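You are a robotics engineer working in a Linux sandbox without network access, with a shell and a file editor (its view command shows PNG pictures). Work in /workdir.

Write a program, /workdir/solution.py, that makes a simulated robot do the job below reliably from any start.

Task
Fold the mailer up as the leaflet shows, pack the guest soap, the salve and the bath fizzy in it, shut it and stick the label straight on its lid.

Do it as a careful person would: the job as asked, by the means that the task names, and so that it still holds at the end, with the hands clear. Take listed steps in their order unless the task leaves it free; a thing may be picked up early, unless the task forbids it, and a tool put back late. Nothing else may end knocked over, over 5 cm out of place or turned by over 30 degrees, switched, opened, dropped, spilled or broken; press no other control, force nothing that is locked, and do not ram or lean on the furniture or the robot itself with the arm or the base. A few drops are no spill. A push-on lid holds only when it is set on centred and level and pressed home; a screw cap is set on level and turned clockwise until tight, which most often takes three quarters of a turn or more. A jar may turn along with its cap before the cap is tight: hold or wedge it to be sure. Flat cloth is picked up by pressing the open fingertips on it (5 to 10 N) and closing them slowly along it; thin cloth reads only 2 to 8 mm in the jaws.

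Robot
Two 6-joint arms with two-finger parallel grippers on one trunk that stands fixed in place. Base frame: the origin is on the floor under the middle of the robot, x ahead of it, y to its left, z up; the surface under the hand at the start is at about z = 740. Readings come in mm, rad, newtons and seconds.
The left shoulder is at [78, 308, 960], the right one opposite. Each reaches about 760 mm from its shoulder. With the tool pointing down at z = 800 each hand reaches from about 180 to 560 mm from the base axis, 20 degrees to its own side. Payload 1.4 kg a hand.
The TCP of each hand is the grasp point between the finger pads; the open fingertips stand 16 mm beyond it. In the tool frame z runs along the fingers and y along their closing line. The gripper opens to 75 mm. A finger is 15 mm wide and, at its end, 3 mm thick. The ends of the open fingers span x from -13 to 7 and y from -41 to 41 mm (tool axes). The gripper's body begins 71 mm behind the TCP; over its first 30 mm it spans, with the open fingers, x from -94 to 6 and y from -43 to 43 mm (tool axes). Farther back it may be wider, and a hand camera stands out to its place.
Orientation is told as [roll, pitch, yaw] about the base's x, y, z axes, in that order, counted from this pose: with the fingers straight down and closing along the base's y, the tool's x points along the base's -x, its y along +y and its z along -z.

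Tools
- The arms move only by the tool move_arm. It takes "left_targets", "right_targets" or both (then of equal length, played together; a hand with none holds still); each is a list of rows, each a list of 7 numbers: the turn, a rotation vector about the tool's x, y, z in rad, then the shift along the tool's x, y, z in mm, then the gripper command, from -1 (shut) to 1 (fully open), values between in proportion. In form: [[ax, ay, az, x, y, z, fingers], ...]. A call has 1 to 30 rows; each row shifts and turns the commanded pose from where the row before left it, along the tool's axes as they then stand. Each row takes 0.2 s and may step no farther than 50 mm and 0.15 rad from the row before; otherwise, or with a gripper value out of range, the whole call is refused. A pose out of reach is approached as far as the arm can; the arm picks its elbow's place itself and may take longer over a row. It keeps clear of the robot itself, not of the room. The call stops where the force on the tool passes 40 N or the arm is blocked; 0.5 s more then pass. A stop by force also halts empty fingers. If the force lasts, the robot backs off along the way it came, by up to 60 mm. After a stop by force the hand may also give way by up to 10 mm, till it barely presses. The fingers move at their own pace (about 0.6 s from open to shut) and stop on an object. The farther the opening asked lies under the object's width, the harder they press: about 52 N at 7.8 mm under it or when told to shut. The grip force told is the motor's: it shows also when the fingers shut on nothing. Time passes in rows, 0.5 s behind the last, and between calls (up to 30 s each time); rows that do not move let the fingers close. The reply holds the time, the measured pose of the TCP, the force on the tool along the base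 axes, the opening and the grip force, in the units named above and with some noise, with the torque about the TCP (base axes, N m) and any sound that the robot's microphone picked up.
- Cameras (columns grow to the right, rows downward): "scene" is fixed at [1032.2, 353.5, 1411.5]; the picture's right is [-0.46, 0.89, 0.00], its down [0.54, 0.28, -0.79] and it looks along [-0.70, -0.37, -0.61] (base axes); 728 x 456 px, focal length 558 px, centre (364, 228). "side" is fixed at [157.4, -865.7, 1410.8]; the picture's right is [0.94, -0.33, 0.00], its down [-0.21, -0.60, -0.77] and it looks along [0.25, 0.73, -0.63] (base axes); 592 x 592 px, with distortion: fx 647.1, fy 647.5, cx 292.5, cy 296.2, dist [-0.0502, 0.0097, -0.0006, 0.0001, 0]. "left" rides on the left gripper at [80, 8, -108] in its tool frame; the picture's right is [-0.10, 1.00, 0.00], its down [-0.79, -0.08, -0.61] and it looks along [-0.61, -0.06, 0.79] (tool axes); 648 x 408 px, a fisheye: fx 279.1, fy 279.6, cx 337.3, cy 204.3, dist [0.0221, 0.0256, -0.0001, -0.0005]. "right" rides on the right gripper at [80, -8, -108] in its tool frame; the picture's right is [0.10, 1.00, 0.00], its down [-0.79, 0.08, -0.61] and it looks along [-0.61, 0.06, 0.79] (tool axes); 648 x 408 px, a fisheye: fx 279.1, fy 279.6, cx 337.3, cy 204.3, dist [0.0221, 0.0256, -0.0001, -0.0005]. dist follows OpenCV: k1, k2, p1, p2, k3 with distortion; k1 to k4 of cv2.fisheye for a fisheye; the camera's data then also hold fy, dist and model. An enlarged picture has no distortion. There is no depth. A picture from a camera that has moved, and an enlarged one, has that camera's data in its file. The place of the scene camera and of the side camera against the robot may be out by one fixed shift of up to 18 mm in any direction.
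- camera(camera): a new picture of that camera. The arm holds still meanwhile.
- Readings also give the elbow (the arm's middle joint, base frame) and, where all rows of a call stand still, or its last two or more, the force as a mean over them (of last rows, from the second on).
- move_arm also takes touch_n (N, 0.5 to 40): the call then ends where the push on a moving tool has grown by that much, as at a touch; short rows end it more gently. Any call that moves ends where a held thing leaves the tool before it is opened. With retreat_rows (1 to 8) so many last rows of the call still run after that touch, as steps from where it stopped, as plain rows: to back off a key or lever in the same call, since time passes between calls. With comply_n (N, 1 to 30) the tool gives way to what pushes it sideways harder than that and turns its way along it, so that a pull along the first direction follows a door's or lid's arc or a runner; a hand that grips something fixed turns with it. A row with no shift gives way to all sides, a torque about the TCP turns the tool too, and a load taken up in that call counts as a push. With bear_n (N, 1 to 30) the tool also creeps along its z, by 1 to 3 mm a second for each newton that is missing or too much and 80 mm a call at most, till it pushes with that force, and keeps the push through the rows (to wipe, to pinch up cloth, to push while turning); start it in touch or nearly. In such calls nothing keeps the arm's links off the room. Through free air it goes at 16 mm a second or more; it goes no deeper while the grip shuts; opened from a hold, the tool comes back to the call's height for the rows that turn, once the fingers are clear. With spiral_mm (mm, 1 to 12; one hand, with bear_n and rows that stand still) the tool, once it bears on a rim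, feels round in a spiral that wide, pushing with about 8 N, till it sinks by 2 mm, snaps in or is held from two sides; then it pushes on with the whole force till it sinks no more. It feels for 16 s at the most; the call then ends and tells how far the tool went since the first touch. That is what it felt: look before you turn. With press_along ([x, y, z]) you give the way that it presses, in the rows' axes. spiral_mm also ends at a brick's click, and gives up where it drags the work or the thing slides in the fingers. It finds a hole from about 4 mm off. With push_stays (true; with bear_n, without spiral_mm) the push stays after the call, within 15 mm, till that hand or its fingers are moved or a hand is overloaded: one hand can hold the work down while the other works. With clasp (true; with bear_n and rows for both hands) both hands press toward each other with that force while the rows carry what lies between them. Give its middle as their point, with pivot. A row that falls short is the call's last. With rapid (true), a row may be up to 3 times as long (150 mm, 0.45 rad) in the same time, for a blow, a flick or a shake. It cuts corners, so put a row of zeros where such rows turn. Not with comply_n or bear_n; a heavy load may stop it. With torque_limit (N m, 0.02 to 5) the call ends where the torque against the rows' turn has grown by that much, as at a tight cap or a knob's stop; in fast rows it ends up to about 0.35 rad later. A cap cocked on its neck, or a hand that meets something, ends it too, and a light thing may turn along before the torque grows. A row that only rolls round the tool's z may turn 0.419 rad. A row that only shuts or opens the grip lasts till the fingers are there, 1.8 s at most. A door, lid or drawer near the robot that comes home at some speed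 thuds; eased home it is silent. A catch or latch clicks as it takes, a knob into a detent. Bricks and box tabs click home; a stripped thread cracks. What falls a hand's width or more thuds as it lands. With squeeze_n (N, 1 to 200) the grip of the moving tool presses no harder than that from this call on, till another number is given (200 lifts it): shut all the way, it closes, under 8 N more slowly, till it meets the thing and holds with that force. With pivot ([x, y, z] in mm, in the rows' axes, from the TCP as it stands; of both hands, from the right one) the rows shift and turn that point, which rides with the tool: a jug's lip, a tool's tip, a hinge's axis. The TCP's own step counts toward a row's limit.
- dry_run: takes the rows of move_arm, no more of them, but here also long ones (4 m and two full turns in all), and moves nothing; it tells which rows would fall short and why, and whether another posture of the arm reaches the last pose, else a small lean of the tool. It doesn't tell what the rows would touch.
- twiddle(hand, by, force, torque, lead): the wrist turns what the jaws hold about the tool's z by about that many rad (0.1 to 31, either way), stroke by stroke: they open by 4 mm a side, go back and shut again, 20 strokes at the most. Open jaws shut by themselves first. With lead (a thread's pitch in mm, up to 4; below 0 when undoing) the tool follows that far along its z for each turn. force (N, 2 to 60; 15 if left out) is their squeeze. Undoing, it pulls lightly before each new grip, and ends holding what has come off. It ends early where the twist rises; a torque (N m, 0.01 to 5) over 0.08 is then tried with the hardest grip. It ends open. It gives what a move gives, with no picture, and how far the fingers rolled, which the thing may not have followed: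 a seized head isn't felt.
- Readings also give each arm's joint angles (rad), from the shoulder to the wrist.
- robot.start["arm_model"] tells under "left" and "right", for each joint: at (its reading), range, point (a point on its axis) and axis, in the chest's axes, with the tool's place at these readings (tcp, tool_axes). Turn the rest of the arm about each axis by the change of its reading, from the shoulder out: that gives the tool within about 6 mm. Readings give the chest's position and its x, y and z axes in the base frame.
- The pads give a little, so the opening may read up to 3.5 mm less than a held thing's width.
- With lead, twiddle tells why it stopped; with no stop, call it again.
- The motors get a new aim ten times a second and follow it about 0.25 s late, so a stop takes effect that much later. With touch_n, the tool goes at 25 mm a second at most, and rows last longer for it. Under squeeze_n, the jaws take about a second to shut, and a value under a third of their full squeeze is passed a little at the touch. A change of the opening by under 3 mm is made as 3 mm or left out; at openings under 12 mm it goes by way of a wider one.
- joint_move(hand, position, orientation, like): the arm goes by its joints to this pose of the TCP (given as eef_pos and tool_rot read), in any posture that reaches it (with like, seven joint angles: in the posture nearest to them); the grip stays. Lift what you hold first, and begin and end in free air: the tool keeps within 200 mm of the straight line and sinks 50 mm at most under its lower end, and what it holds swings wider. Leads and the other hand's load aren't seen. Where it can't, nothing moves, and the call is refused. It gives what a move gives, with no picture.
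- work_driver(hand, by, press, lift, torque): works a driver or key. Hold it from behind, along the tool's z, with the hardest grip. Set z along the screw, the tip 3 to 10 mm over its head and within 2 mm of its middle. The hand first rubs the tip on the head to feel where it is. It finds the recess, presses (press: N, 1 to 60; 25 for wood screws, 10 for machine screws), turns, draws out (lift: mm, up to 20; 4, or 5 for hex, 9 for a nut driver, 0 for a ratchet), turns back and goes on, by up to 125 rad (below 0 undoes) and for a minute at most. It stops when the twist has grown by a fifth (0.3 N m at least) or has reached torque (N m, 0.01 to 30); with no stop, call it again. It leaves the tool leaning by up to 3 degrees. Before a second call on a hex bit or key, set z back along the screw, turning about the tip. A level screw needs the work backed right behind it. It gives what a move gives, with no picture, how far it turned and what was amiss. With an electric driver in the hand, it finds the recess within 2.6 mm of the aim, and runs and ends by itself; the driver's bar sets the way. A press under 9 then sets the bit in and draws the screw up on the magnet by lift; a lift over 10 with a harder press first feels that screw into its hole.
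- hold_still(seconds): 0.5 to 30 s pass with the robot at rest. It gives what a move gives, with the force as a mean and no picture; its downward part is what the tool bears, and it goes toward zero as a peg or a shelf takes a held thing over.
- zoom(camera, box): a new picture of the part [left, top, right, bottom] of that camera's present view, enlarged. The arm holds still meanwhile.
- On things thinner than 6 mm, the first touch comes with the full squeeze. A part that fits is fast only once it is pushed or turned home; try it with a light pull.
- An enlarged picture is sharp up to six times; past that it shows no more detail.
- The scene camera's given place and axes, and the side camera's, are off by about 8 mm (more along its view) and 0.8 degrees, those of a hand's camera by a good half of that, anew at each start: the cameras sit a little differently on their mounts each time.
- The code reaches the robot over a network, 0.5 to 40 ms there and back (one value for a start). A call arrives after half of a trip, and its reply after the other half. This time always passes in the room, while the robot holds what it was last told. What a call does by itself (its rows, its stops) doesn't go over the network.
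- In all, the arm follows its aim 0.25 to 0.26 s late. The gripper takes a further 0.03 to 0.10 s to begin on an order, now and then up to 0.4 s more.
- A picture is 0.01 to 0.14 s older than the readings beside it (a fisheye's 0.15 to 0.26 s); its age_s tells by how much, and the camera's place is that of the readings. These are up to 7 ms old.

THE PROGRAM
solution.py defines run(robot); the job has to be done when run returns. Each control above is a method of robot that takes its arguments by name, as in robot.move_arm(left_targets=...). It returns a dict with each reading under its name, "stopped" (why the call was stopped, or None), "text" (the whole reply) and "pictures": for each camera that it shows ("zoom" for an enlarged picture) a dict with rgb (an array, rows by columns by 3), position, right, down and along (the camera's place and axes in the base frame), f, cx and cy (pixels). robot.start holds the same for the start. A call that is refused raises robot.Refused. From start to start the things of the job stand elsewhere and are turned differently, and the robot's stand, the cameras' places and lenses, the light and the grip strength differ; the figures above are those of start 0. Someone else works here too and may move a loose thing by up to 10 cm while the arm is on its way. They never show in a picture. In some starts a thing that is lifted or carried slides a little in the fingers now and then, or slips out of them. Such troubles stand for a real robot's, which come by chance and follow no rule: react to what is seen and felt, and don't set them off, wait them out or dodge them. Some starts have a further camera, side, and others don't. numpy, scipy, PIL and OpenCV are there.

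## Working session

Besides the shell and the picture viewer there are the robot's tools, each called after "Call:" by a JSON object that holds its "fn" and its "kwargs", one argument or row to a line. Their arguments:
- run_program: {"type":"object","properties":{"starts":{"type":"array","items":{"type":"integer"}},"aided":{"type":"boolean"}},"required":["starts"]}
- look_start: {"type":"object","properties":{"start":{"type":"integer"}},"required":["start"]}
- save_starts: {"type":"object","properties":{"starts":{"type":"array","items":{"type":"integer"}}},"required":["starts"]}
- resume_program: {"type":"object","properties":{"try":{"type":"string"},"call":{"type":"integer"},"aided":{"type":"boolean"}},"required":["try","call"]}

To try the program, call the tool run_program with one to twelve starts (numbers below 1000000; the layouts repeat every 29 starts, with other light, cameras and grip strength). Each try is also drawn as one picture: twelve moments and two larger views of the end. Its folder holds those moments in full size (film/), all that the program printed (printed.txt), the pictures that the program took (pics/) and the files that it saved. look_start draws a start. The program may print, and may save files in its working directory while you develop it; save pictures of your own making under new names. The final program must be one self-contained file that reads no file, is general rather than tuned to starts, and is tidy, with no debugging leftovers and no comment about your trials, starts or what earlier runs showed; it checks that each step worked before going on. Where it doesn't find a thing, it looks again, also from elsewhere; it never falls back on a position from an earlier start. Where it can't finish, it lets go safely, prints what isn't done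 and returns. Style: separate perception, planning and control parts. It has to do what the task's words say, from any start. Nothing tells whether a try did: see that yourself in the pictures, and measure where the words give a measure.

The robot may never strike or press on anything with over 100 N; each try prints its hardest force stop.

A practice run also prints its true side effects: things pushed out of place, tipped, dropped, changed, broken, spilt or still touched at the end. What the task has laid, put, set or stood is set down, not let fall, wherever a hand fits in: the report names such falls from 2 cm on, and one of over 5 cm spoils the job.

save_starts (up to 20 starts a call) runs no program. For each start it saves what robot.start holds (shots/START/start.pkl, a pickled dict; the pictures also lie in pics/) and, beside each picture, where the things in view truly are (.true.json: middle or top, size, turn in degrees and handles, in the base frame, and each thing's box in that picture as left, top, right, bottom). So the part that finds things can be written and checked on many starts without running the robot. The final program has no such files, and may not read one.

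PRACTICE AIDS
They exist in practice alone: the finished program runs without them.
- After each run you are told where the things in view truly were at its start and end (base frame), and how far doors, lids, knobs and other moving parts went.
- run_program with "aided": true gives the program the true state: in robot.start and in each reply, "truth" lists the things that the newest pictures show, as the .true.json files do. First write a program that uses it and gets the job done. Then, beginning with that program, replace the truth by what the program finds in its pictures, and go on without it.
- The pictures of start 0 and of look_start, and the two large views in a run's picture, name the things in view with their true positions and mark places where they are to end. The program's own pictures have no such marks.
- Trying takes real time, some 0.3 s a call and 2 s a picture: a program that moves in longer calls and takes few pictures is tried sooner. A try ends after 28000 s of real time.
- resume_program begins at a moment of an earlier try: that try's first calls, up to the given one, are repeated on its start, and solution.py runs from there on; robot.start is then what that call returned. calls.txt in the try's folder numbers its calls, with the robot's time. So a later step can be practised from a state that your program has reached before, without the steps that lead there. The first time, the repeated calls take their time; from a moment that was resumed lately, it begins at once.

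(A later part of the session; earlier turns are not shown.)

View /workdir/tmp/m.png

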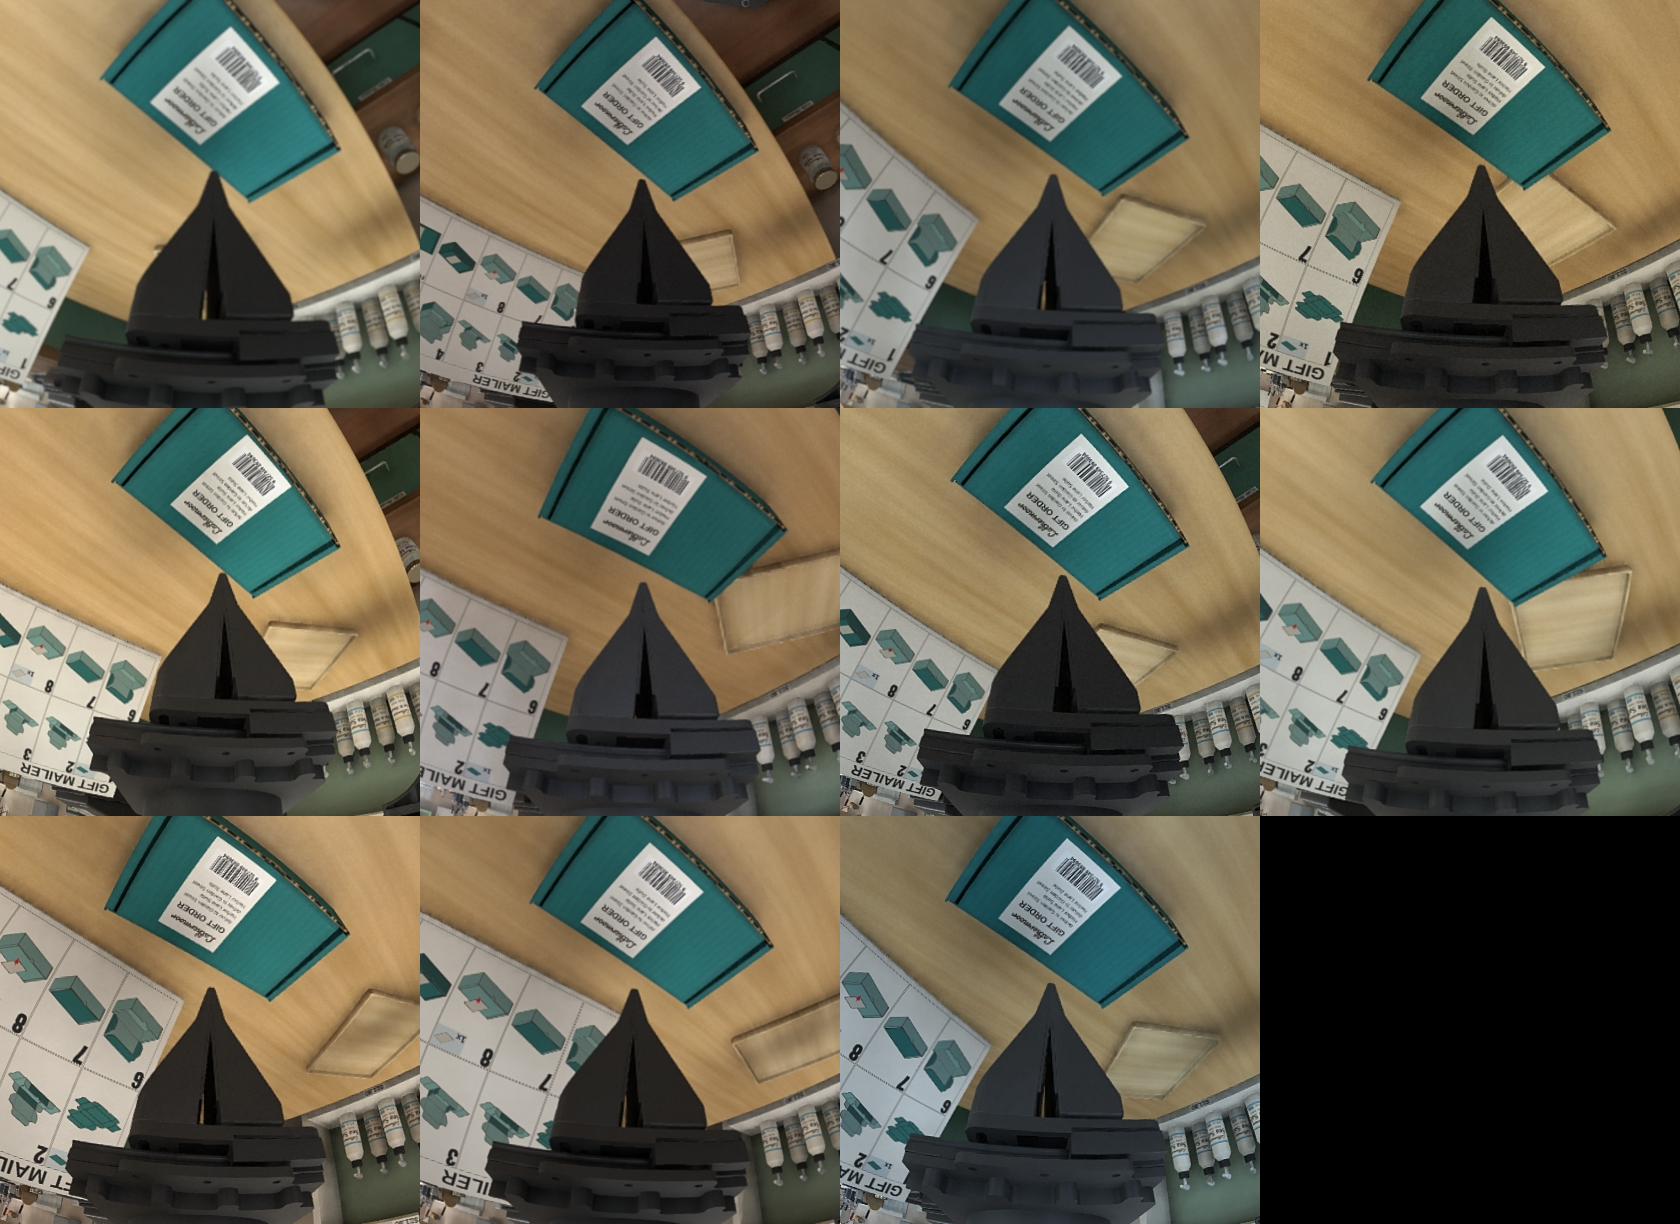

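```bash
cd /workdir && cat src/47_pack.py | sed -n 28,80p; cat > tmp/p4.py <<'E'
from vw import *
import os
for d in sorted(glob.glob('runs/10[06]_start*')):
    last={}
    with open(d+'/views.pkl','rb') as f:
        while True:
            try: x=pickle.load(f)
            except EOFError: break
            if x['tag']=='check_label':
                for t in x['truth']: last[t['name']]=t
    if 'label' in last:
        m,l=last['mailer'],last['label']
        log=open(d+'/log.txt').read().split('===== stick_label')[1]
        print(d[5:],place_of(inverse(on_table(*m['centre'][:2],m['yaw']))@on_table(*l['centre'][:2],l['yaw'])).round(1),[x.strip()[16:] for x in log.split('\n') if 'fit loose' in x],[x.strip()[11:60] for x in log.split('\n') if 'plan_label' in x][-3])
E
./py tmp/p4.py
```

```text
    """The room (mm) that the right arm has, and its holds on the label at the feeder and on the lid."""
    def room_to_take(hold):
        return min(room.margin("right", label @ step.pose) for step in take_label(hold)[:3:2])

    def room_to_lay(hold):
        stroke = placed(LABEL_SPOT, leave_label(lay_label(hold)[-1]))[1:]
        over_lid = box_distance(finger_edges(stroke[0].pose, stroke[0].opening), 0, (98, 57, 60)).min()
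        return min(14 + 3 * over_lid, *(room.margin("right", box @ step.pose) for step in stroke))

    def best_hold(room_to, turn):
        return max((min(22, room_to((tilt, *turn))) - tilt / 4, (tilt, *turn)) for tilt in range(24, 55, 6))

    options = [(best_hold(room_to_take, turn), best_hold(room_to_lay, turn))
               for turn in itertools.product(range(-40, 41, 10), (0, 180))]
    (first, take), (second, lay) = max(options, key=lambda holds: holds[0][0] + holds[1][0] - abs(holds[0][1][1]) / 20)
    return min(first + take[0] / 4, second + lay[0] / 4), take, lay


def take_label(hold):
    around = holding_label(*hold, 28).but((0, 3, -5))
    pinch = holding_label(*hold).but((0, 4, 2))
    return [around.but((0, -35, 8)), around, pinch, pinch, pinch.but((0, 0, 25)), pinch.but((0, -5, 75))]


def lay_label(hold):
    """The hanging label's far end meets the lid first, and the rest is rolled down from there."""
    pinch = holding_label(*hold)
    origin = pinch.but(-pinch.pose[:3, 3] * (0, 1, 1))
    stroke = [origin.but((0, 45 - 77.5 * cosd(slope), 77.5 * sind(slope))) for slope in np.linspace(hold[0] + 16, 9, 6)]
    return [stroke[0].but((0, 0, 25)), *stroke]


def leave_label(pinch):
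    apart = pinch.but(opening=12)
    return [apart, apart, apart.but((0, -32, 0))]


def dab(y):
    """The left hand's fingertips press the label down at one spot."""
    touch = Waypoint(apply(LABEL_SPOT, (0, y, 0)) * (-1, 1, 1), -10, (44, 16)).against(DOWN)
    return [touch.but((0, 0, 10)), touch.but(force=10 * DOWN), touch.but(force=10 * DOWN), touch.but((0, 0, 10))]


def nudge():
    """A push on the end of the front wall turns the shut box a little."""
    touch = Waypoint((85, -62, 30), 0, (10, -20))
    return [touch.but(shift) for shift in ((0, -20, 60), (0, -15, 0), (0, 25, 0), (0, -10, 0), (0, -20, 60))]


100_start63 [23.  -0.6  0. ] ['1.5,-4.5,-2.6,0.0', '1.5,-2.2,1.5,0.0'] (22.0, (24, 0, 0), (36, 0, 0)) 0.2s
100_start64 [19.8 -3.1  1. ] ['0.0,0.0,-2.3,0.0', '-2.2,-4.5,2.3,0.0'] ((16.3248076218575), (24, 20, 180), (30, 20, 180)
100_start67 [25.  -2.4  0. ] ['2.6,0.8,-1.9,0.0', '4.5,0.8,1.1,0.0'] ((21.449125071111265), (54, -30, 0), (36, -30, 0)
100_start68 [21.  2.  3.] ['-4.5,4.9,-1.5,0.0', '-0.7,1.5,3.0,0.0'] ((21.57521745894013), (24, -30, 0), (36, -30, 0))
100_start69 [19.8  1.9  0. ] ['-3.8,3.8,-1.5,0.0', '-2.2,1.5,0.8,0.0'] (22.0, (30, 10, 180), (30, 10, 180)) 0.1s
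100_start70 [22.2  2.8  0. ] ['-1.1,1.5,-2.2,0.0', '1.5,5.6,0.8,0.0'] ((18.334537157094598), (24, 30, 180), (36, 30, 18
100_start71 [21.4  4.5 -0. ] ['-3.0,-1.5,-2.3,0.0', '-0.0,2.2,0.4,0.0'] ((18.959880664531788), (36, 30, 180), (36, 30, 18
100_start73 [23. -4.  1.] ['-1.9,-1.5,-0.7,0.0', '2.6,-5.2,1.1,0.0'] ((19.837773648705053), (36, -30, 0), (36, -30, 0)
100_start74 [23.  0.  0.] ['4.5,-1.5,-1.5,0.0', '2.2,1.5,0.7,0.0'] (22.0, (24, 0, 0), (36, 0, 0)) 0.2s
106_start100 [21.9 -3.1  0. ] ['0.7,-1.5,-1.5,0.0', '0.8,-3.0,0.4,0.0'] ((17.77587278255009), (36, 30, 180), (36, 30, 180
106_start65 [24.1 -2.2  1. ] ['-2.6,-1.5,-3.0,0.0', '3.0,-2.2,1.9,0.0'] ((19.78594884929349), (24, -30, 0), (36, -30, 0))
106_start76 [26. -4.  0.] ['6.0,-4.5,-3.0,0.0', '5.3,-2.6,0.4,0.0'] (22.0, (24, -10, 0), (36, -10, 0)) 0.1s
106_start77 [22.9 -2.8  0. ] ['-3.0,0.0,-0.7,0.0', '3.0,-2.6,0.7,0.0'] (22.0, (24, -20, 0), (36, -20, 0)) 0.1s
106_start87 [23. -3.  1.] ['0.7,-1.1,-1.1,0.0', '1.9,-3.8,1.5,0.0'] ((21.282180812235875), (24, -30, 0), (36, -30, 0)
106_start88 [15.9 -8.3  1. ] ['12.7,-6.4,-2.3,-0.0', '-4.5,-6.8,0.8,0.0'] (22.0, (30, -10, 0), (36, -10, 0)) 0.1s
106_start89 [23.9 -2.5  2. ] ['-0.4,0.8,-3.0,-0.0', '3.0,-3.0,2.3,0.0'] (22.0, (24, -10, 0), (36, -10, 0)) 0.1s
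106_start90 [19.   0.3  0. ] ['7.9,-3.0,-1.5,0.0', '-2.2,0.8,1.5,0.0'] ((19.181103856720686), (30, -30, 0), (36, -30, 0)
106_start91 [24.  -0.2 -0. ] ['1.9,-2.2,-1.1,0.0', '3.0,0.7,0.8,0.0'] (22.0, (24, -20, 0), (36, -20, 0)) 0.1s
106_start93 [21.6 -4.4  0. ] ['-1.1,-0.4,-1.9,0.0', '-0.4,-4.9,0.4,0.0'] ((21.025762523219463), (24, 20, 180), (36, 20, 18
106_start95 [21.2  1.2 -1. ] ['2.2,0.0,-1.5,0.0', '0.4,0.0,-0.0,0.0'] ((19.625766995027245), (36, 30, 180), (36, 30, 18
```

```bash
cd /workdir && sed -n 1,27p src/47_pack.py; ./lg.sh 106 88 stick_label | cut -c1-190
```

```text
LABEL_SPOT = pose((21, 1, 60))


def holding_label(tilt, slant, heading, opening=0.0):
    """Fingers round the near end of a label that lies at the origin; they bend that end up by `tilt`."""
    spot = np.array([slant / 4, -33, 0])
    flat = Waypoint(spot, heading, (0, -90), opening)
    return flat.but(pose=turn_about((0, -22, 0), RIGHTWARD, -tilt) @ turn_about(spot, -DOWN, slant) @ flat.pose)


def hanging_label(hold):
    """The frame of the held label, which droops a little, in that of the fingertips."""
    return moved(inverse(holding_label(6, *hold[1:]).pose), 0, 0, 0, -6.5, -14)


def label_balls(hold):
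    """Balls round the held label's free end, in the frame of the fingertips."""
    return [(*apply(hanging_label(hold), (x, 40, 0)), 10) for x in (-25, 0, 25)]


def label_aim(slip):
    """Where to aim a label that has slid in the fingers; a slip within the measuring error counts little."""
    change = place_of(slip)
    return moved(LABEL_SPOT, *change * np.minimum(1, np.abs(change) / (14, 14, 7)) ** 2)


def plan_label(room, label, box):
===== stick_label call 553
    find_label {'label': '506,-433,-100'}
    find_label {'label': '506,-433,-101'}
    plan_label (22.0, (30, -10, 0), (36, -10, 0))
    plan_label ((21.520066453678766), (30, -10, 0), (30, -10, 0))
    plan_label (22.0, (24, 10, 180), (36, 10, 180))
    sight_thing -1.5,-0.9,-0.8
#567 peel_label R(427,92,159) F(1,0,-5) g0.2 | off -1,1,-1
    fit loose label 12.7,-6.4,-2.3,-0.0
#582 stick_label R(6,-3,124) F(0,0,2) g0.2 | off 0,1,-1
#583 stick_label R(7,-32,75) F(1,1,2) g0.2 | off 0,1,-1
#585 stick_label L(23,29,68) F(-1,-4,12) g0.0 | lid=86 tuck=94 | off 0,1,-1
#586 stick_label R(7,-64,73) F(-1,1,-2) g12.2 | lid=91 tuck=89 | off -1,-2,-1
#587 stick_label R(25,-63,102) F(-5,1,-4) g12.2 | off -1,-2,-1
#590 stick_label L(19,-30,73) F(0,-2,-2) g0.0 | off -1,-1,-1
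#591 stick_label L(19,-30,113) F(-1,1,-4) g0.0 | off -1,-1,-1
===== check_label call 593
#599   observe check_label right 374,6,-89 moved 1,-2,0   trim -1,3,-2
    fit loose label -4.5,-6.8,0.8,0.0
===== end call 603
FINISHED
```

```bash
cd /workdir && sed -n 1,100p src/32_things.py; cat > tmp/p5.py <<'E'
from vw import *
out={}
for d in sorted(glob.glob('runs/10[06]_start*')):
    last={}; V=[]
    with open(d+'/views.pkl','rb') as f:
        while True:
            try: x=pickle.load(f)
            except EOFError: break
            if x['tag']=='fetch_label': V.append(x)
            if x['tag']=='check_label':
                for t in x['truth']: last[t['name']]=t
    if 'label' in last:
        m,l=last['mailer'],last['label']
        log=open(d+'/log.txt').read().split('===== stick_label')[1]
        hold=eval([x.strip()[11:].rsplit(' ',1)[0] for x in log.split('\n') if 'plan_label' in x][-3])[2]
        out[d[5:]]=(V[-5:],hold,place_of(inverse(on_table(*m['centre'][:2],m['yaw']))@on_table(*l['centre'][:2],l['yaw'])))
pickle.dump(out,open('tmp/hang.pkl','wb'))
ims=[]
for k in list(out)[::2]:
    V=decode(out[k][0]); ims+=[V['scene'].rgb,V['left'].rgb]
montage(ims,5,300)
E
./py tmp/p5.py
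```

```text
def rim(corners, z, step=12.0):
    """Points along a level polygon, so close that a fisheye doesn't bend the lines between them."""
    corners = np.asarray(corners, float)
    points = np.vstack([np.linspace(a, b, 1 + int(np.linalg.norm(b - a) / step), endpoint=False)
                        for a, b in zip(corners, np.roll(corners, -1, 0))])
    return np.c_[points, np.full(len(points), z)]


def rectangle(x, y):
    return [(x, y), (-x, y), (-x, -y), (x, -y)]


class Silhouette:
    """Tells how well a body, given as rims, covers what has its colours in some pictures."""

    def __init__(self, views, colours):
        self.views = [(view, view.evidence(*colours)) for view in views]

    def covered(self, rims):
        points, ends = np.vstack(rims), np.cumsum([len(points) for points in rims])[:-1]
        for view, evidence in self.views:
            mask = np.zeros(evidence.shape, np.uint8)
            for pixels in np.split(np.round(16 * view.pixels(points)).astype(np.int32), ends):
                cv2.fillPoly(mask, [pixels], 1, shift=4)
            yield evidence[mask.view(bool)]

    def score(self, rims):
        return sum(values.sum() for values in self.covered(rims))

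    def share(self, rims):
        """How much of what the body covers, but for what hides it, has its colours."""
        values = np.concatenate(list(self.covered(rims)))
        return (values > 0).sum() / max(np.count_nonzero(values), len(values) / 3, 100)


def climb(merit, start, steps, halvings=4):
    """The top of a function, found by steps along each axis that get ever shorter."""
    best, top = np.array(start, float), merit(np.array(start, float))
    for scale in 0.5 ** np.arange(halvings + 1):
        origin = None
        while origin is not best:
            origin = best
            for step in [*np.diag(steps), *-np.diag(steps), None]:
                trial = 2 * best - origin if step is None else best + scale * step
                value = merit(trial)
                if value > top:
                    best, top = trial, value
    return best


def moved(frame, x, y, turn, rise=0.0, tilt=0.0):
    return frame @ pose((x, y, rise), rotation(np.radians([tilt, 0, turn])))


DISC = arc(0, 0, 24, 0, 345, 24)
LABEL = [rim(rectangle(30, 45), 0)]
# For each thing: its colours and those round it, its rims, and the steps by which it may be `moved`.
LOOKS = {"guest soap": (("pink white pale grey", "wood"), [rim(rectangle(35, 24), z) for z in range(0, 25, 3)], (8, 8, 8)),
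         "salve": (("white pale grey", "wood"), [rim(DISC, 22)], (8, 8, 0)),
         "bath fizzy": (("green", "wood"), [rim(DISC, z) for z in range(1, 23, 3)], (8, 8, 0)),
         "label": (("white", "wood pale grey black"), LABEL, (8, 8, 8)),
         "loose label": (("white pale", "wood teal"), LABEL, (6, 6, 6))}


def fit_thing(views, name, guess, turns=(0,)):
    """A good's or the label's frame, from its outline near a guess; None if it doesn't show there."""
    colours, rims, steps = LOOKS[name]
    silhouette = Silhouette(views, colours)

    def body(change, scale=1.0):
        return [apply(moved(guess, *change), points * (scale, scale, 1)) for points in rims]

    def merit(change):
        return silhouette.score(body(change)) if np.hypot(*change[:2]) < 30 else -np.inf

    best = max((climb(merit, turn * np.eye(len(steps))[2], steps) for turn in turns), key=merit)
    stands_out = silhouette.share(body(best)) > max(0.62, silhouette.share(body(best, 1.45)) + 0.27)
    return moved(guess, *best) if stands_out else None


def sight_thing(view, name, guess):
    """The frame nearest to a guess that lies on a camera's line of sight to a thing; None if it doesn't show."""
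    seen = fit_thing([view], name, guess)
    if seen is None:
        return None
    shift, ray = (seen - guess)[:3, 3], unit((seen - view.pose)[:3, 3])
    return pose(shift - (shift @ ray) * ray) @ guess


def find_goods(views, names, region):
    """The frames of those of these goods that the pictures show in a region, near each other."""
    def allowed(points):
        spans = [np.linalg.norm((points - frame[:3, 3])[..., :2], axis=-1) for frame in goods.values()]
        return np.all([region(points), *((span > 40) & (span < 300) for span in spans)], 0)

    goods = {}
    for name, colour, radius in (("bath fizzy", "green", 22), ("guest soap", "pink", 40), ("salve", "white", 20)):
        if name in names:
            guess = find_shape(views, (colour, "wood"), lambda points: np.linalg.norm(points, axis=-1) - radius,
                               TRAY_FLOOR + 20, allowed=allowed) @ pose((0, 0, TRAY_FLOOR))
```

View /workdir/tmp/m.png

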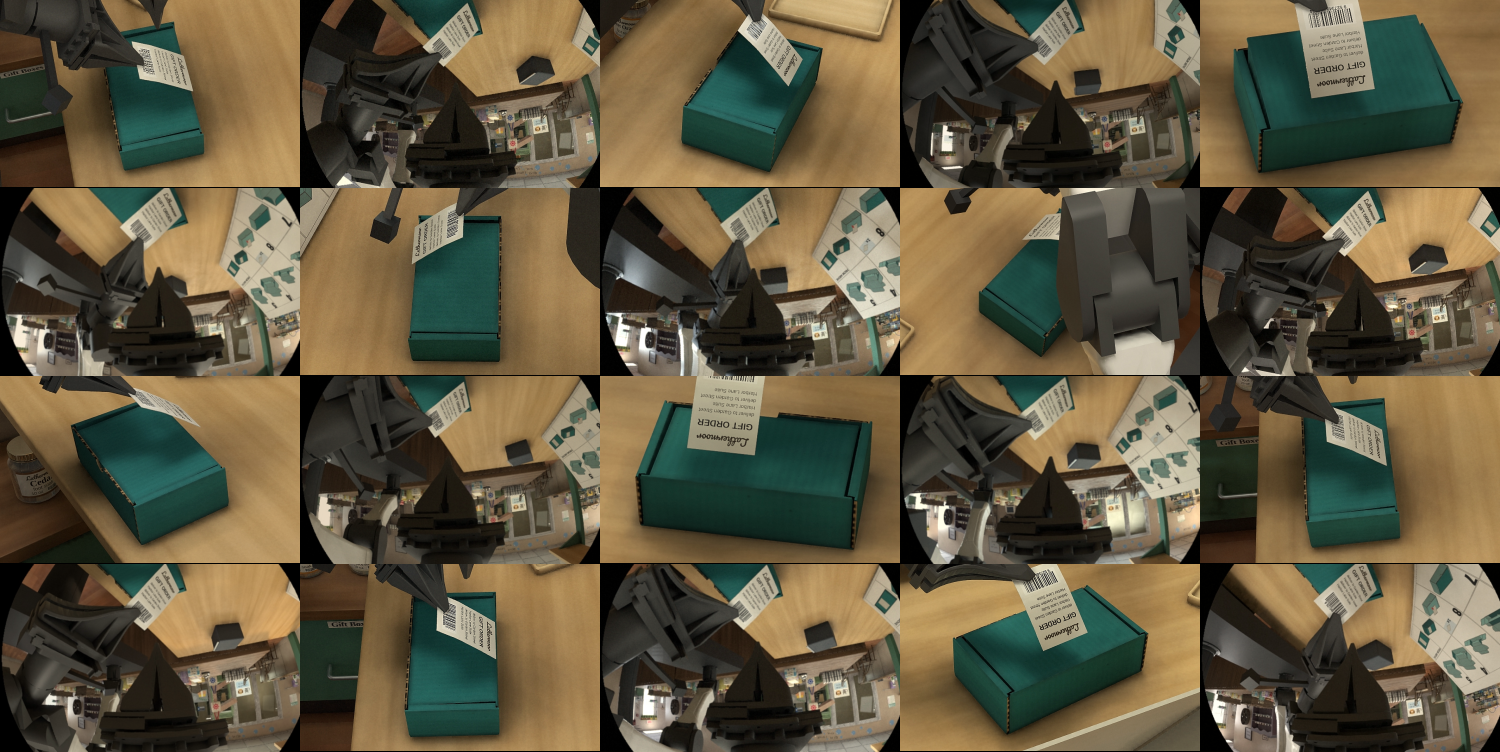

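```bash
cd /workdir && cat > tmp/p6.py <<'E'
from vw import *
D=pickle.load(open('tmp/hang.pkl','rb')); R=[]
lib.LOOKS['hang']=(("white pale", "wood teal"), LABEL, (6, 6, 6, 5))
for k,(xs,hold,final) in D.items():
    V=decode(xs); v=V['left']; hang=v.tips['right'][0]@hanging_label(hold)
    one=fit_thing([v],'loose label',hang); aim=place_of(label_aim(inverse(one)@hang)); raw=final-aim
    many=fit_thing([V[c] for c in V if c!='right'],'hang',hang)
    T={t['name']:t for x in V.values() for t in x.truth}; m=T['mailer']; B=on_table(*m['centre'][:2],m['yaw'])
    tc=apply(inverse(hang)@v.box@inverse(B),np.array(T['label']['centre']))
    M=np.r_[(inverse(hang)@many)[:3,3],place_of(inverse(hang)@many)[2]] if many is not None else np.zeros(4)
    be=place_of(inverse(v.gauge@B)@v.box)
    print(k,hold,'raw',raw,'one',place_of(inverse(hang)@one),'many',M,'true',tc,'boxerr',be)
    R.append(np.r_[raw,place_of(inverse(hang)@one),M,tc,be])
R=np.array(R); np.save('tmp/hang.npy',R); np.set_printoptions(precision=2)
print(R.mean(0)); print(R.std(0))
for name,cols in (('one',[3,4]),('many',[7,8]),('true',[11,12])):
    A=np.c_[R[:,cols],np.ones(len(R))]; c=np.linalg.lstsq(A,R[:,1],rcond=None)[0]; print(name,c,(A@c-R[:,1]).std())
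E
./py tmp/p6.py
```

```text
100_start63 (36, 0, 0) raw [ 2.  -2.  -0.4] one [ 1.5 -4.5 -2.6] many [ 0.4 -1.9  1.9  2.3] true [-0.8 -2.5 -0.2] boxerr [ 0.6 -0.3 -0.7]
100_start64 (30, 20, 180) raw [-1.2 -4.1  0.8] one [ 0.   0.  -2.3] many [-0.8 -0.7  0.  -0. ] true [-0.3 -1.3  0.5] boxerr [ 1.  -0.9  0.1]
100_start67 (36, -30, 0) raw [ 4.1 -3.4 -0.1] one [ 2.6  0.4 -1.5] many [ 3.4 -1.9 -0.6  2.6] true [ 2.1 -1.4 -2.9] boxerr [ 1.4 -0.7 -0.8]
100_start68 (36, -30, 0) raw [-0.5  1.7  3. ] one [-4.5  5.3 -0.8] many [-6.   4.5  0.6 -0.4] true [-4.9  4.  -0.6] boxerr [ 0.2 -0.9 -0.3]
100_start69 (30, 10, 180) raw [-1.5  1.2 -0.1] one [-3.8  3.8 -1.5] many [-3.7 -1.5  1.2  0.4] true [-4.6 -1.8 -0.4] boxerr [-2.  -2.4  0.4]
100_start70 (36, 30, 180) raw [ 1.2  1.9 -0.2] one [-1.1  1.5 -2.2] many [-1.1  1.5  0.6  1.1] true [-0.4  1.7 -0.3] boxerr [ 1.2 -0.1  0.2]
100_start71 (36, 30, 180) raw [ 0.2  3.5 -0.2] one [-3.  -1.5 -2.3] many [-3.   1.9  0.   1.5] true [-1.7  1.6 -0.5] boxerr [ 0.9 -0.6 -0.2]
100_start73 (36, -30, 0) raw [ 2. -5.  1.] one [-1.9 -1.5 -0.7] many [ 0.  -4.5  1.6  1.1] true [-0.8 -4.8  0.2] boxerr [1.5 0.6 0.1]
100_start74 (36, 0, 0) raw [ 2.5 -1.  -0.1] one [ 4.5 -1.5 -1.5] many [ 2.2 -3.   1.9  0.8] true [ 2.3 -1.7 -0.6] boxerr [1.1 0.8 0.2]
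106_start100 (36, 30, 180) raw [ 0.9 -4.2 -0.1] one [ 0.7 -1.5 -1.5] many [ 0.  -3.8 -0.6  0. ] true [-0.1 -3.8 -0.6] boxerr [-0.1  0.1 -0.2]
106_start65 (36, -30, 0) raw [ 3.  -3.2  0.4] one [-2.6 -1.5 -3. ] many [-3.  -1.5  0.   6.8] true [ 0.5  0.1 -1.1] boxerr [ 2.4 -0.5 -0.1]
106_start76 (36, -10, 0) raw [ 6.2 -5.4 -0.6] one [ 6.  -4.5 -3. ] many [ 3.  -3.   1.2  1.5] true [ 2.2 -2.3 -1.6] boxerr [ 2.8 -0.3  0.2]
106_start77 (36, -20, 0) raw [ 1.8 -3.8 -0. ] one [-3.   0.  -0.7] many [ 0.  -3.  -3.1  0. ] true [-0.9 -1.8 -0.5] boxerr [-0.7 -0.4 -0.1]
106_start87 (36, -30, 0) raw [ 2. -4.  1.] one [ 0.7 -1.1 -1.1] many [-0.4 -5.2  0.  -0. ] true [-0.1 -5.2 -2.1] boxerr [ 0.8 -2.2  0.2]
106_start88 (36, -10, 0) raw [  6.  -10.3   0.8] one [12.7 -6.4 -2.3] many [10.5 -9.   3.1  0.7] true [ 6.  -7.3 -2.1] boxerr [ 0.5 -1.2  0.7]
106_start89 (36, -10, 0) raw [ 2.9 -3.5  1.4] one [-0.4  0.8 -3. ] many [ 0.  -1.1  0.   2.3] true [-0.1 -1.3 -0.9] boxerr [ 1.4  1.1 -0.3]
106_start90 (36, -30, 0) raw [ 0.6 -0.8 -0.1] one [ 7.9 -3.  -1.5] many [ 3.7 -8.3  3.8  1.9] true [-1.1 -3.4 -0.3] boxerr [-0.1  1.1  0.3]
106_start91 (36, -20, 0) raw [ 3.1 -1.2 -0. ] one [ 2.2 -1.9 -1.1] many [ 3.  -3.   0.6  3. ] true [ 2.1 -2.2 -1.4] boxerr [ 0.4 -0.9  0.5]
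106_start93 (36, 20, 180) raw [ 0.6 -5.4 -0.1] one [-1.1 -0.4 -1.9] many [-1.5 -1.5  1.3 -0. ] true [-1.6 -2.8  0.4] boxerr [ 0.2 -0.6 -0.2]
106_start95 (36, 30, 180) raw [ 0.2  0.2 -1.1] one [ 2.2  0.  -1.5] many [ 0.8 -3.8  1.9 -1.1] true [ 0.6 -2.9 -0.1] boxerr [-0.  -0.3  0.8]
[ 1.8  -2.45  0.27  0.99 -0.88 -1.8   0.38 -2.44  0.77  1.22 -0.08 -1.96 -0.75  0.68 -0.42  0.03]
[2.02 3.13 0.85 4.16 2.6  0.73 3.38 3.03 1.44 1.66 2.33 2.47 0.86 1.02 0.9  0.4 ]
one [-0.14  0.52 -1.84] 2.52362707873315
many [ 0.76  0.57 -1.03] 2.3337787347680288
true [ 0.89  0.56 -0.28] 2.05962080380697
```

```bash
cd /workdir && cat > tmp/e.py <<'E'
from rep import *
rep('src/47_pack.py','np.minimum(1, np.abs(change) / (14, 14, 7)) ** 2)','np.clip((change / (14, 14, 7)) ** 2, (0.3, 0.6, 0), 1))',
 '(0, 45 - 77.5 * cosd(slope)','(-1, 47 - 77.5 * cosd(slope)','counts little','counts less')
E
PYTHONPATH=. python tmp/e.py; cat > tmp/p7.py <<'E'
from vw import *
ims=[]; seen=set()
for d in sorted(glob.glob('runs/10[06]_start*')):
    s=int(d.split('start')[1])%29
    if s in seen: continue
    seen.add(s); V=[]
    job=ck(d+'/ck_place_blank.pkl'); F=job.room.blocks['leaflet'][0]
    with open(d+'/views.pkl','rb') as f:
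        while True:
            try: x=pickle.load(f)
            except EOFError: break
            if x['tag'] in('place_blank','check_label','press_lid_home') and x['cam']=='right': V.append(x); break
    v=decode(V)['right']
    X,Z=np.meshgrid(np.arange(-450,450,1.2),np.arange(130,-10,-1.2)); P=apply(F,np.c_[X.ravel(),0*X.ravel(),Z.ravel()])
    px=v.pixels(P).astype(np.float32).reshape(*X.shape,2); im=cv2.remap(v.rgb,px,None,cv2.INTER_CUBIC); cv2.putText(im,str(s),(5,20),0,.7,(255,0,0),2); ims.append(im)
montage(ims,2,750)
E
./py tmp/p7.py
```

```text
(no output)
```

View /workdir/tmp/m.png

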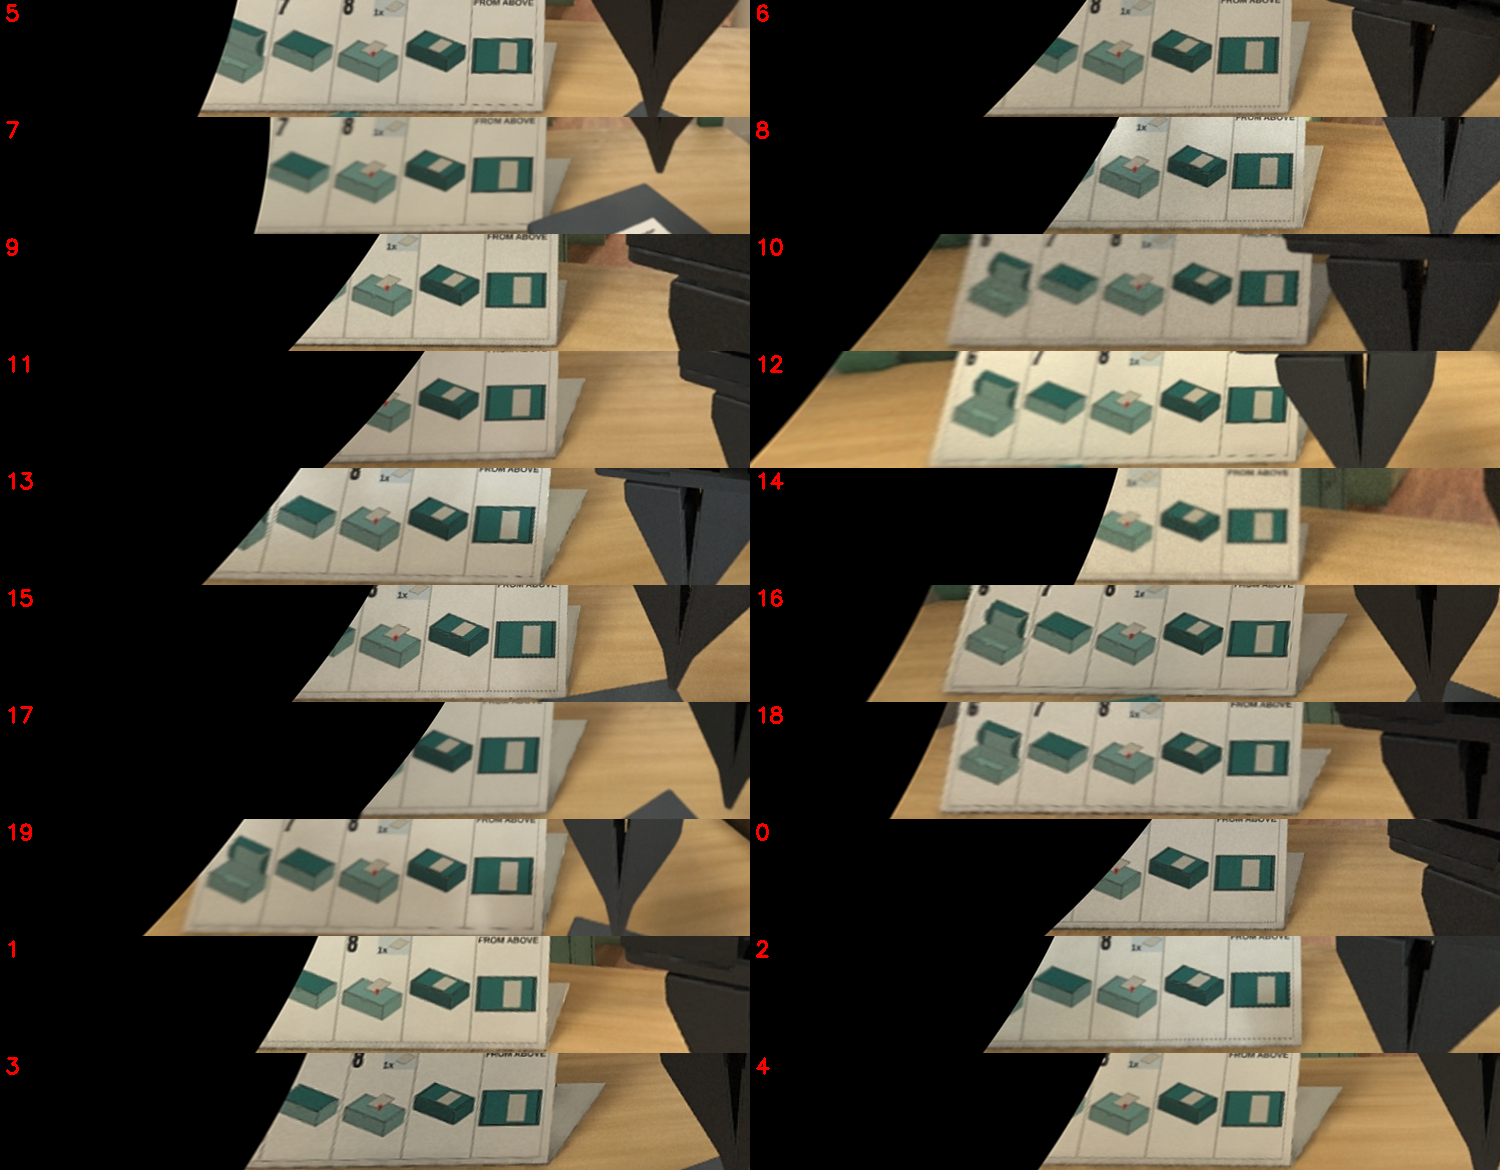

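```bash
cd /workdir
python build.py exp/all.py
```

```text
(no output)
```

Call:
{"fn": "run_program", "kwargs": {
  "starts": [92,94,96,97,98,99,101,102,103,104,105,106],
  "aided": true
}}

```text
start 92: the program ran to its end; ended at 907 s after 590 calls; force stops 0; side effects: none; picture: runs/107_start92/film.png
truly, at the start (base frame, mm): mailer middle [437.0, -54.0, 741.0], turned -107.0 degrees; guest soap middle [399.0, 266.0, 757.0], turned 135.0 degrees; mailer inside top [441.0, -55.0, 743.0], turned -107.0 degrees; salve middle [473.0, 288.0, 756.0], turned 127.0 degrees; bath fizzy middle [464.0, 368.0, 756.0], turned -48.0 degrees; label middle [568.0, -396.0, 815.0], turned -124.0 degrees; body wash bottle middle [249.0, 617.0, 1155.0], turned 3.0 degrees; body lotion bottle middle [249.0, 616.0, 842.0], turned 0.0 degrees; body wash bottle middle [133.0, 619.0, 1155.0], turned 0.0 degrees; body wash bottle middle [368.0, 618.0, 1155.0], turned -3.0 degrees; body wash bottle middle [191.0, 663.0, 1155.0], turned 1.0 degrees; body lotion bottle middle [132.0, 611.0, 842.0], turned 1.0 degrees; mailer right front ear middle [323.0, -145.0, 741.0], turned to -0.0 degrees (shut 90.0, open 0.0); body wash bottle middle [309.0, 663.0, 1155.0], turned -1.0 degrees; body lotion bottle middle [367.0, 614.0, 842.0], turned 1.0 degrees; body lotion bottle middle [310.0, 656.0, 842.0], turned 7.0 degrees
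truly, at the end (base frame, mm): mailer middle [385.0, 5.0, 741.0], turned -91.0 degrees; label middle [384.0, -17.0, 799.0], turned -90.0 degrees; gift order tray middle [438.0, 311.0, 747.0], turned 129.0 degrees; mailer left wall top middle [387.0, 100.0, 800.0], turned to 80.7 degrees (shut 90.0, open 0.0); mailer right wall top middle [383.0, -90.0, 800.0], turned to 80.6 degrees (shut 90.0, open 0.0); mailer left front ear middle [355.0, 101.0, 770.0], turned to 89.5 degrees (shut 90.0, open 0.0); mailer left outer wall middle [387.0, 104.0, 771.0], turned to 89.6 degrees (shut 90.0, open 0.0); mailer right front ear middle [351.0, -89.0, 770.0], turned to 89.5 degrees (shut 90.0, open 0.0); mailer left inner wall middle [387.0, 97.0, 772.0], turned to 98.5 degrees (shut 90.0, open 0.0); mailer left lid wing middle [387.0, 93.0, 776.0], turned to 89.0 degrees (shut 90.0, open 0.0); mailer right outer wall middle [383.0, -93.0, 771.0], turned to 89.6 degrees (shut 90.0, open 0.0); mailer right inner wall middle [383.0, -86.0, 772.0], turned to 98.6 degrees (shut 90.0, open 0.0); mailer right lid wing middle [383.0, -81.0, 776.0], turned to 90.9 degrees (shut 90.0, open 0.0); body lotion bottle middle [367.0, 614.0, 842.0], turned 1.0 degrees; body lotion bottle middle [249.0, 616.0, 842.0], turned 0.0 degrees; body wash bottle middle [249.0, 617.0, 1155.0], turned 3.0 degrees
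truly, parts that move: mailer right front ear turns from 90 (shut) to 0 (open) degrees: -0 at the start, -0 to 155.9 on the way, 89.5 at the end; mailer right inner wall turns from 90 (shut) to 0 (open) degrees: 0 at the start, -1.1 to 110.2 on the way, 98.6 at the end; mailer right wall top turns from 90 (shut) to 0 (open) degrees: 0 at the start, -1.7 to 98 on the way, 80.6 at the end; mailer right outer wall turns from 90 (shut) to 0 (open) degrees: -0 at the start, -5.8 to 90.4 on the way, 89.6 at the end; mailer right back ear turns from 90 (shut) to 0 (open) degrees: 0 at the start, 0 to 135.6 on the way, 89.5 at the end; mailer left front ear turns from 90 (shut) to 0 (open) degrees: -0 at the start, -0.9 to 146.7 on the way, 89.5 at the end; mailer front wall turns from 90 (shut) to 0 (open) degrees: 0 at the start, 0 to 98.1 on the way, 89.1 at the end; mailer left outer wall turns from 90 (shut) to 0 (open) degrees: -0 at the start, -6.4 to 90.4 on the way, 89.6 at the end

start 94: the program ran to its end; ended at 155 s after 132 calls; force stops 0; side effects: wj mailer left dust is still touched; picture: runs/107_start94/film.png
truly, at the start (base frame, mm): mailer middle [421.0, -42.0, 741.0], turned -95.0 degrees; guest soap middle [693.0, 312.0, 757.0], turned -30.0 degrees; mailer inside top [425.0, -43.0, 743.0], turned -95.0 degrees; salve middle [627.0, 271.0, 756.0], turned -38.0 degrees; bath fizzy middle [657.0, 196.0, 756.0], turned 147.0 degrees; label middle [602.0, -473.0, 815.0], turned -65.0 degrees; body lotion bottle middle [299.0, 616.0, 842.0], turned 0.0 degrees; body lotion bottle middle [182.0, 611.0, 842.0], turned 1.0 degrees; mailer right front ear middle [328.0, -155.0, 741.0], turned to -0.0 degrees (shut 90.0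, open 0.0); mailer front wall middle [337.0, -36.0, 741.0], turned to 0.0 degrees (shut 90.0, open 0.0); mailer right outer wall middle [411.0, -170.0, 741.0], turned to -0.0 degrees (shut 90.0, open 0.0); mailer right wall top middle [409.0, -202.0, 741.0], turned to 0.0 degrees (shut 90.0, open 0.0); body wash bottle middle [299.0, 618.0, 1155.0], turned 3.0 degrees; body wash bottle middle [183.0, 619.0, 1155.0], turned 0.0 degrees; body lotion bottle middle [359.0, 656.0, 842.0], turned 7.0 degrees; body lotion bottle middle [417.0, 614.0, 842.0], turned 1.0 degrees
truly, at the end (base frame, mm): mailer middle [153.0, 12.0, 199.0], turned -55.0 degrees; guest soap middle [693.0, 312.0, 757.0], turned -30.0 degrees; mailer inside top [152.0, 9.0, 202.0], turned -55.0 degrees; salve middle [627.0, 271.0, 756.0], turned -38.0 degrees; bath fizzy middle [657.0, 196.0, 756.0], turned 147.0 degrees; label middle [602.0, -473.0, 815.0], turned -65.0 degrees; gift order tray middle [663.0, 266.0, 747.0], turned -33.0 degrees; label feeder middle [636.0, -456.0, 777.0], turned -65.0 degrees
truly, parts that move: mailer right front ear turns from 90 (shut) to 0 (open) degrees: -0 at the start, -0 to -0 on the way, 0 at the end; mailer front wall turns from 90 (shut) to 0 (open) degrees: 0 at the start, 0 to 0 on the way, 0 at the end; mailer right outer wall turns from 90 (shut) to 0 (open) degrees: -0 at the start, -0 to -0 on the way, 0 at the end; mailer right wall top turns from 90 (shut) to 0 (open) degrees: 0 at the start, -0.1 to 0 on the way, -0.1 at the end; mailer right inner wall turns from 90 (shut) to 0 (open) degrees: 0 at the start, 0 to 0.1 on the way, 0.1 at the end; mailer left inner wall turns from 90 (shut) to 0 (open) degrees: 0 at the start, 0 to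 0.2 on the way, -0 at the end; mailer left front ear turns from 90 (shut) to 0 (open) degrees: -0 at the start, -0 to -0 on the way, -0 at the end; mailer left wall top turns from 90 (shut) to 0 (open) degrees: 0 at the start, -0.1 to 0.2 on the way, 0.1 at the end

start 96: the program ran to its end; ended at 874 s after 578 calls; force stops 0; side effects: none; picture: runs/107_start96/film.png
truly, at the start (base frame, mm): mailer middle [259.0, -78.0, 741.0], turned -107.0 degrees; guest soap middle [397.0, 395.0, 757.0], turned 7.0 degrees; mailer inside top [263.0, -79.0, 743.0], turned -107.0 degrees; salve middle [369.0, 323.0, 756.0], turned -1.0 degrees; bath fizzy middle [438.0, 281.0, 756.0], turned -176.0 degrees; label middle [341.0, -442.0, 815.0], turned -103.0 degrees; mailer back wall middle [341.0, -104.0, 741.0], turned to -0.0 degrees (shut 90.0, open 0.0); mailer left back ear middle [375.0, 11.0, 741.0], turned to 0.0 degrees (shut 90.0, open 0.0); mailer lid middle [421.0, -129.0, 741.0], turned to -0.0 degrees (shut 90.0, open 0.0); mailer left outer wall middle [298.0, 44.0, 741.0], turned to -0.0 degrees (shut 90.0, open 0.0); mailer left lid wing middle [454.0, -26.0, 741.0], turned to 0.0 degrees (shut 90.0, open 0.0); mailer right back ear middle [304.0, -217.0, 741.0], turned to 0.0 degrees (shut 90.0, open 0.0); mailer front wall middle [178.0, -52.0, 741.0], turned to 0.0 degrees (shut 90.0, open 0.0); mailer left wall top middle [307.0, 75.0, 741.0], turned to 0.0 degrees (shut 90.0, open 0.0); mailer right outer wall middle [221.0, -199.0, 741.0], turned to -0.0 degrees (shut 90.0, open 0.0); mailer right lid wing middle [389.0, -232.0, 741.0], turned to 0.0 degrees (shut 90.0, open 0.0)
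truly, at the end (base frame, mm): mailer middle [374.0, -11.0, 741.0], turned -92.0 degrees; label middle [372.0, -30.0, 800.0], turned -88.0 degrees; gift order tray middle [401.0, 340.0, 747.0], turned 4.0 degrees; label feeder middle [378.0, -450.0, 777.0], turned -103.0 degrees; mailer right wall top middle [371.0, -106.0, 800.0], turned to 80.8 degrees (shut 90.0, open 0.0); mailer right front ear middle [339.0, -105.0, 770.0], turned to 89.5 degrees (shut 90.0, open 0.0); mailer right outer wall middle [371.0, -109.0, 771.0], turned to 89.6 degrees (shut 90.0, open 0.0); mailer right inner wall middle [371.0, -102.0, 772.0], turned to 98.4 degrees (shut 90.0, open 0.0); mailer left wall top middle [378.0, 84.0, 800.0], turned to 80.9 degrees (shut 90.0, open 0.0); mailer right lid wing middle [371.0, -98.0, 776.0], turned to 90.2 degrees (shut 90.0, open 0.0); mailer left front ear middle [346.0, 85.0, 770.0], turned to 89.5 degrees (shut 90.0, open 0.0); mailer left outer wall middle [378.0, 87.0, 771.0], turned to 89.6 degrees (shut 90.0, open 0.0); mailer left inner wall middle [377.0, 80.0, 772.0], turned to 98.3 degrees (shut 90.0, open 0.0); mailer left lid wing middle [378.0, 76.0, 776.0], turned to 90.1 degrees (shut 90.0, open 0.0); body lotion bottle middle [267.0, 614.0, 842.0], turned 1.0 degrees; body wash bottle middle [268.0, 618.0, 1155.0], turned -3.0 degrees
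truly, parts that move: mailer back wall turns from 90 (shut) to 0 (open) degrees: -0 at the start, -0 to 91.3 on the way, 91.3 at the end; mailer left back ear turns from 90 (shut) to 0 (open) degrees: 0 at the start, -0.3 to 123.9 on the way, 89.5 at the end; mailer lid turns from 90 (shut) to 0 (open) degrees: -0 at the start, -0.7 to 91.2 on the way, 91.1 at the end; mailer left outer wall turns from 90 (shut) to 0 (open) degrees: -0 at the start, -5.3 to 90.4 on the way, 89.6 at the end; mailer left lid wing turns from 90 (shut) to 0 (open) degrees: 0 at the start, 0 to 162.5 on the way, 90.1 at the end; mailer right back ear turns from 90 (shut) to 0 (open) degrees: 0 at the start, 0 to 133.5 on the way, 89.5 at the end; mailer front wall turns from 90 (shut) to 0 (open) degrees: 0 at the start, 0 to 96.3 on the way, 89.2 at the end; mailer left wall top turns from 90 (shut) to 0 (open) degrees: 0 at the start, -2.1 to 99.1 on the way, 80.9 at the end

start 97: the program ran to its end; ended at 579 s after 392 calls; force stops 0; side effects: none; picture: runs/107_start97/film.png
truly, at the start (base frame, mm): mailer middle [268.0, -75.0, 741.0], turned -61.0 degrees; guest soap middle [346.0, 281.0, 757.0], turned 123.0 degrees; mailer inside top [271.0, -73.0, 743.0], turned -61.0 degrees; salve middle [423.0, 288.0, 756.0], turned 115.0 degrees; bath fizzy middle [430.0, 369.0, 756.0], turned -60.0 degrees; label middle [373.0, -353.0, 815.0], turned -110.0 degrees; label feeder middle [409.0, -366.0, 777.0], turned -110.0 degrees; mailer left lid wing middle [365.0, 102.0, 741.0], turned to 0.0 degrees (shut 90.0, open 0.0); gift order tray middle [393.0, 309.0, 747.0], turned 120.0 degrees; mailer left back ear middle [284.0, 70.0, 741.0], turned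 to 0.0 degrees (shut 90.0, open 0.0); mailer left inner wall middle [175.0, 92.0, 741.0], turned to 0.0 degrees (shut 90.0, open 0.0); mailer left wall top middle [191.0, 65.0, 741.0], turned to 0.0 degrees (shut 90.0, open 0.0); mailer lid middle [416.0, 6.0, 741.0], turned to -0.0 degrees (shut 90.0, open 0.0); mailer tuck flap middle [486.0, 45.0, 741.0], turned to -0.0 degrees (shut 90.0, open 0.0); mailer left outer wall middle [206.0, 36.0, 741.0], turned to -0.0 degrees (shut 90.0, open 0.0); mailer back wall middle [343.0, -34.0, 741.0], turned to -0.0 degrees (shut 90.0, open 0.0)
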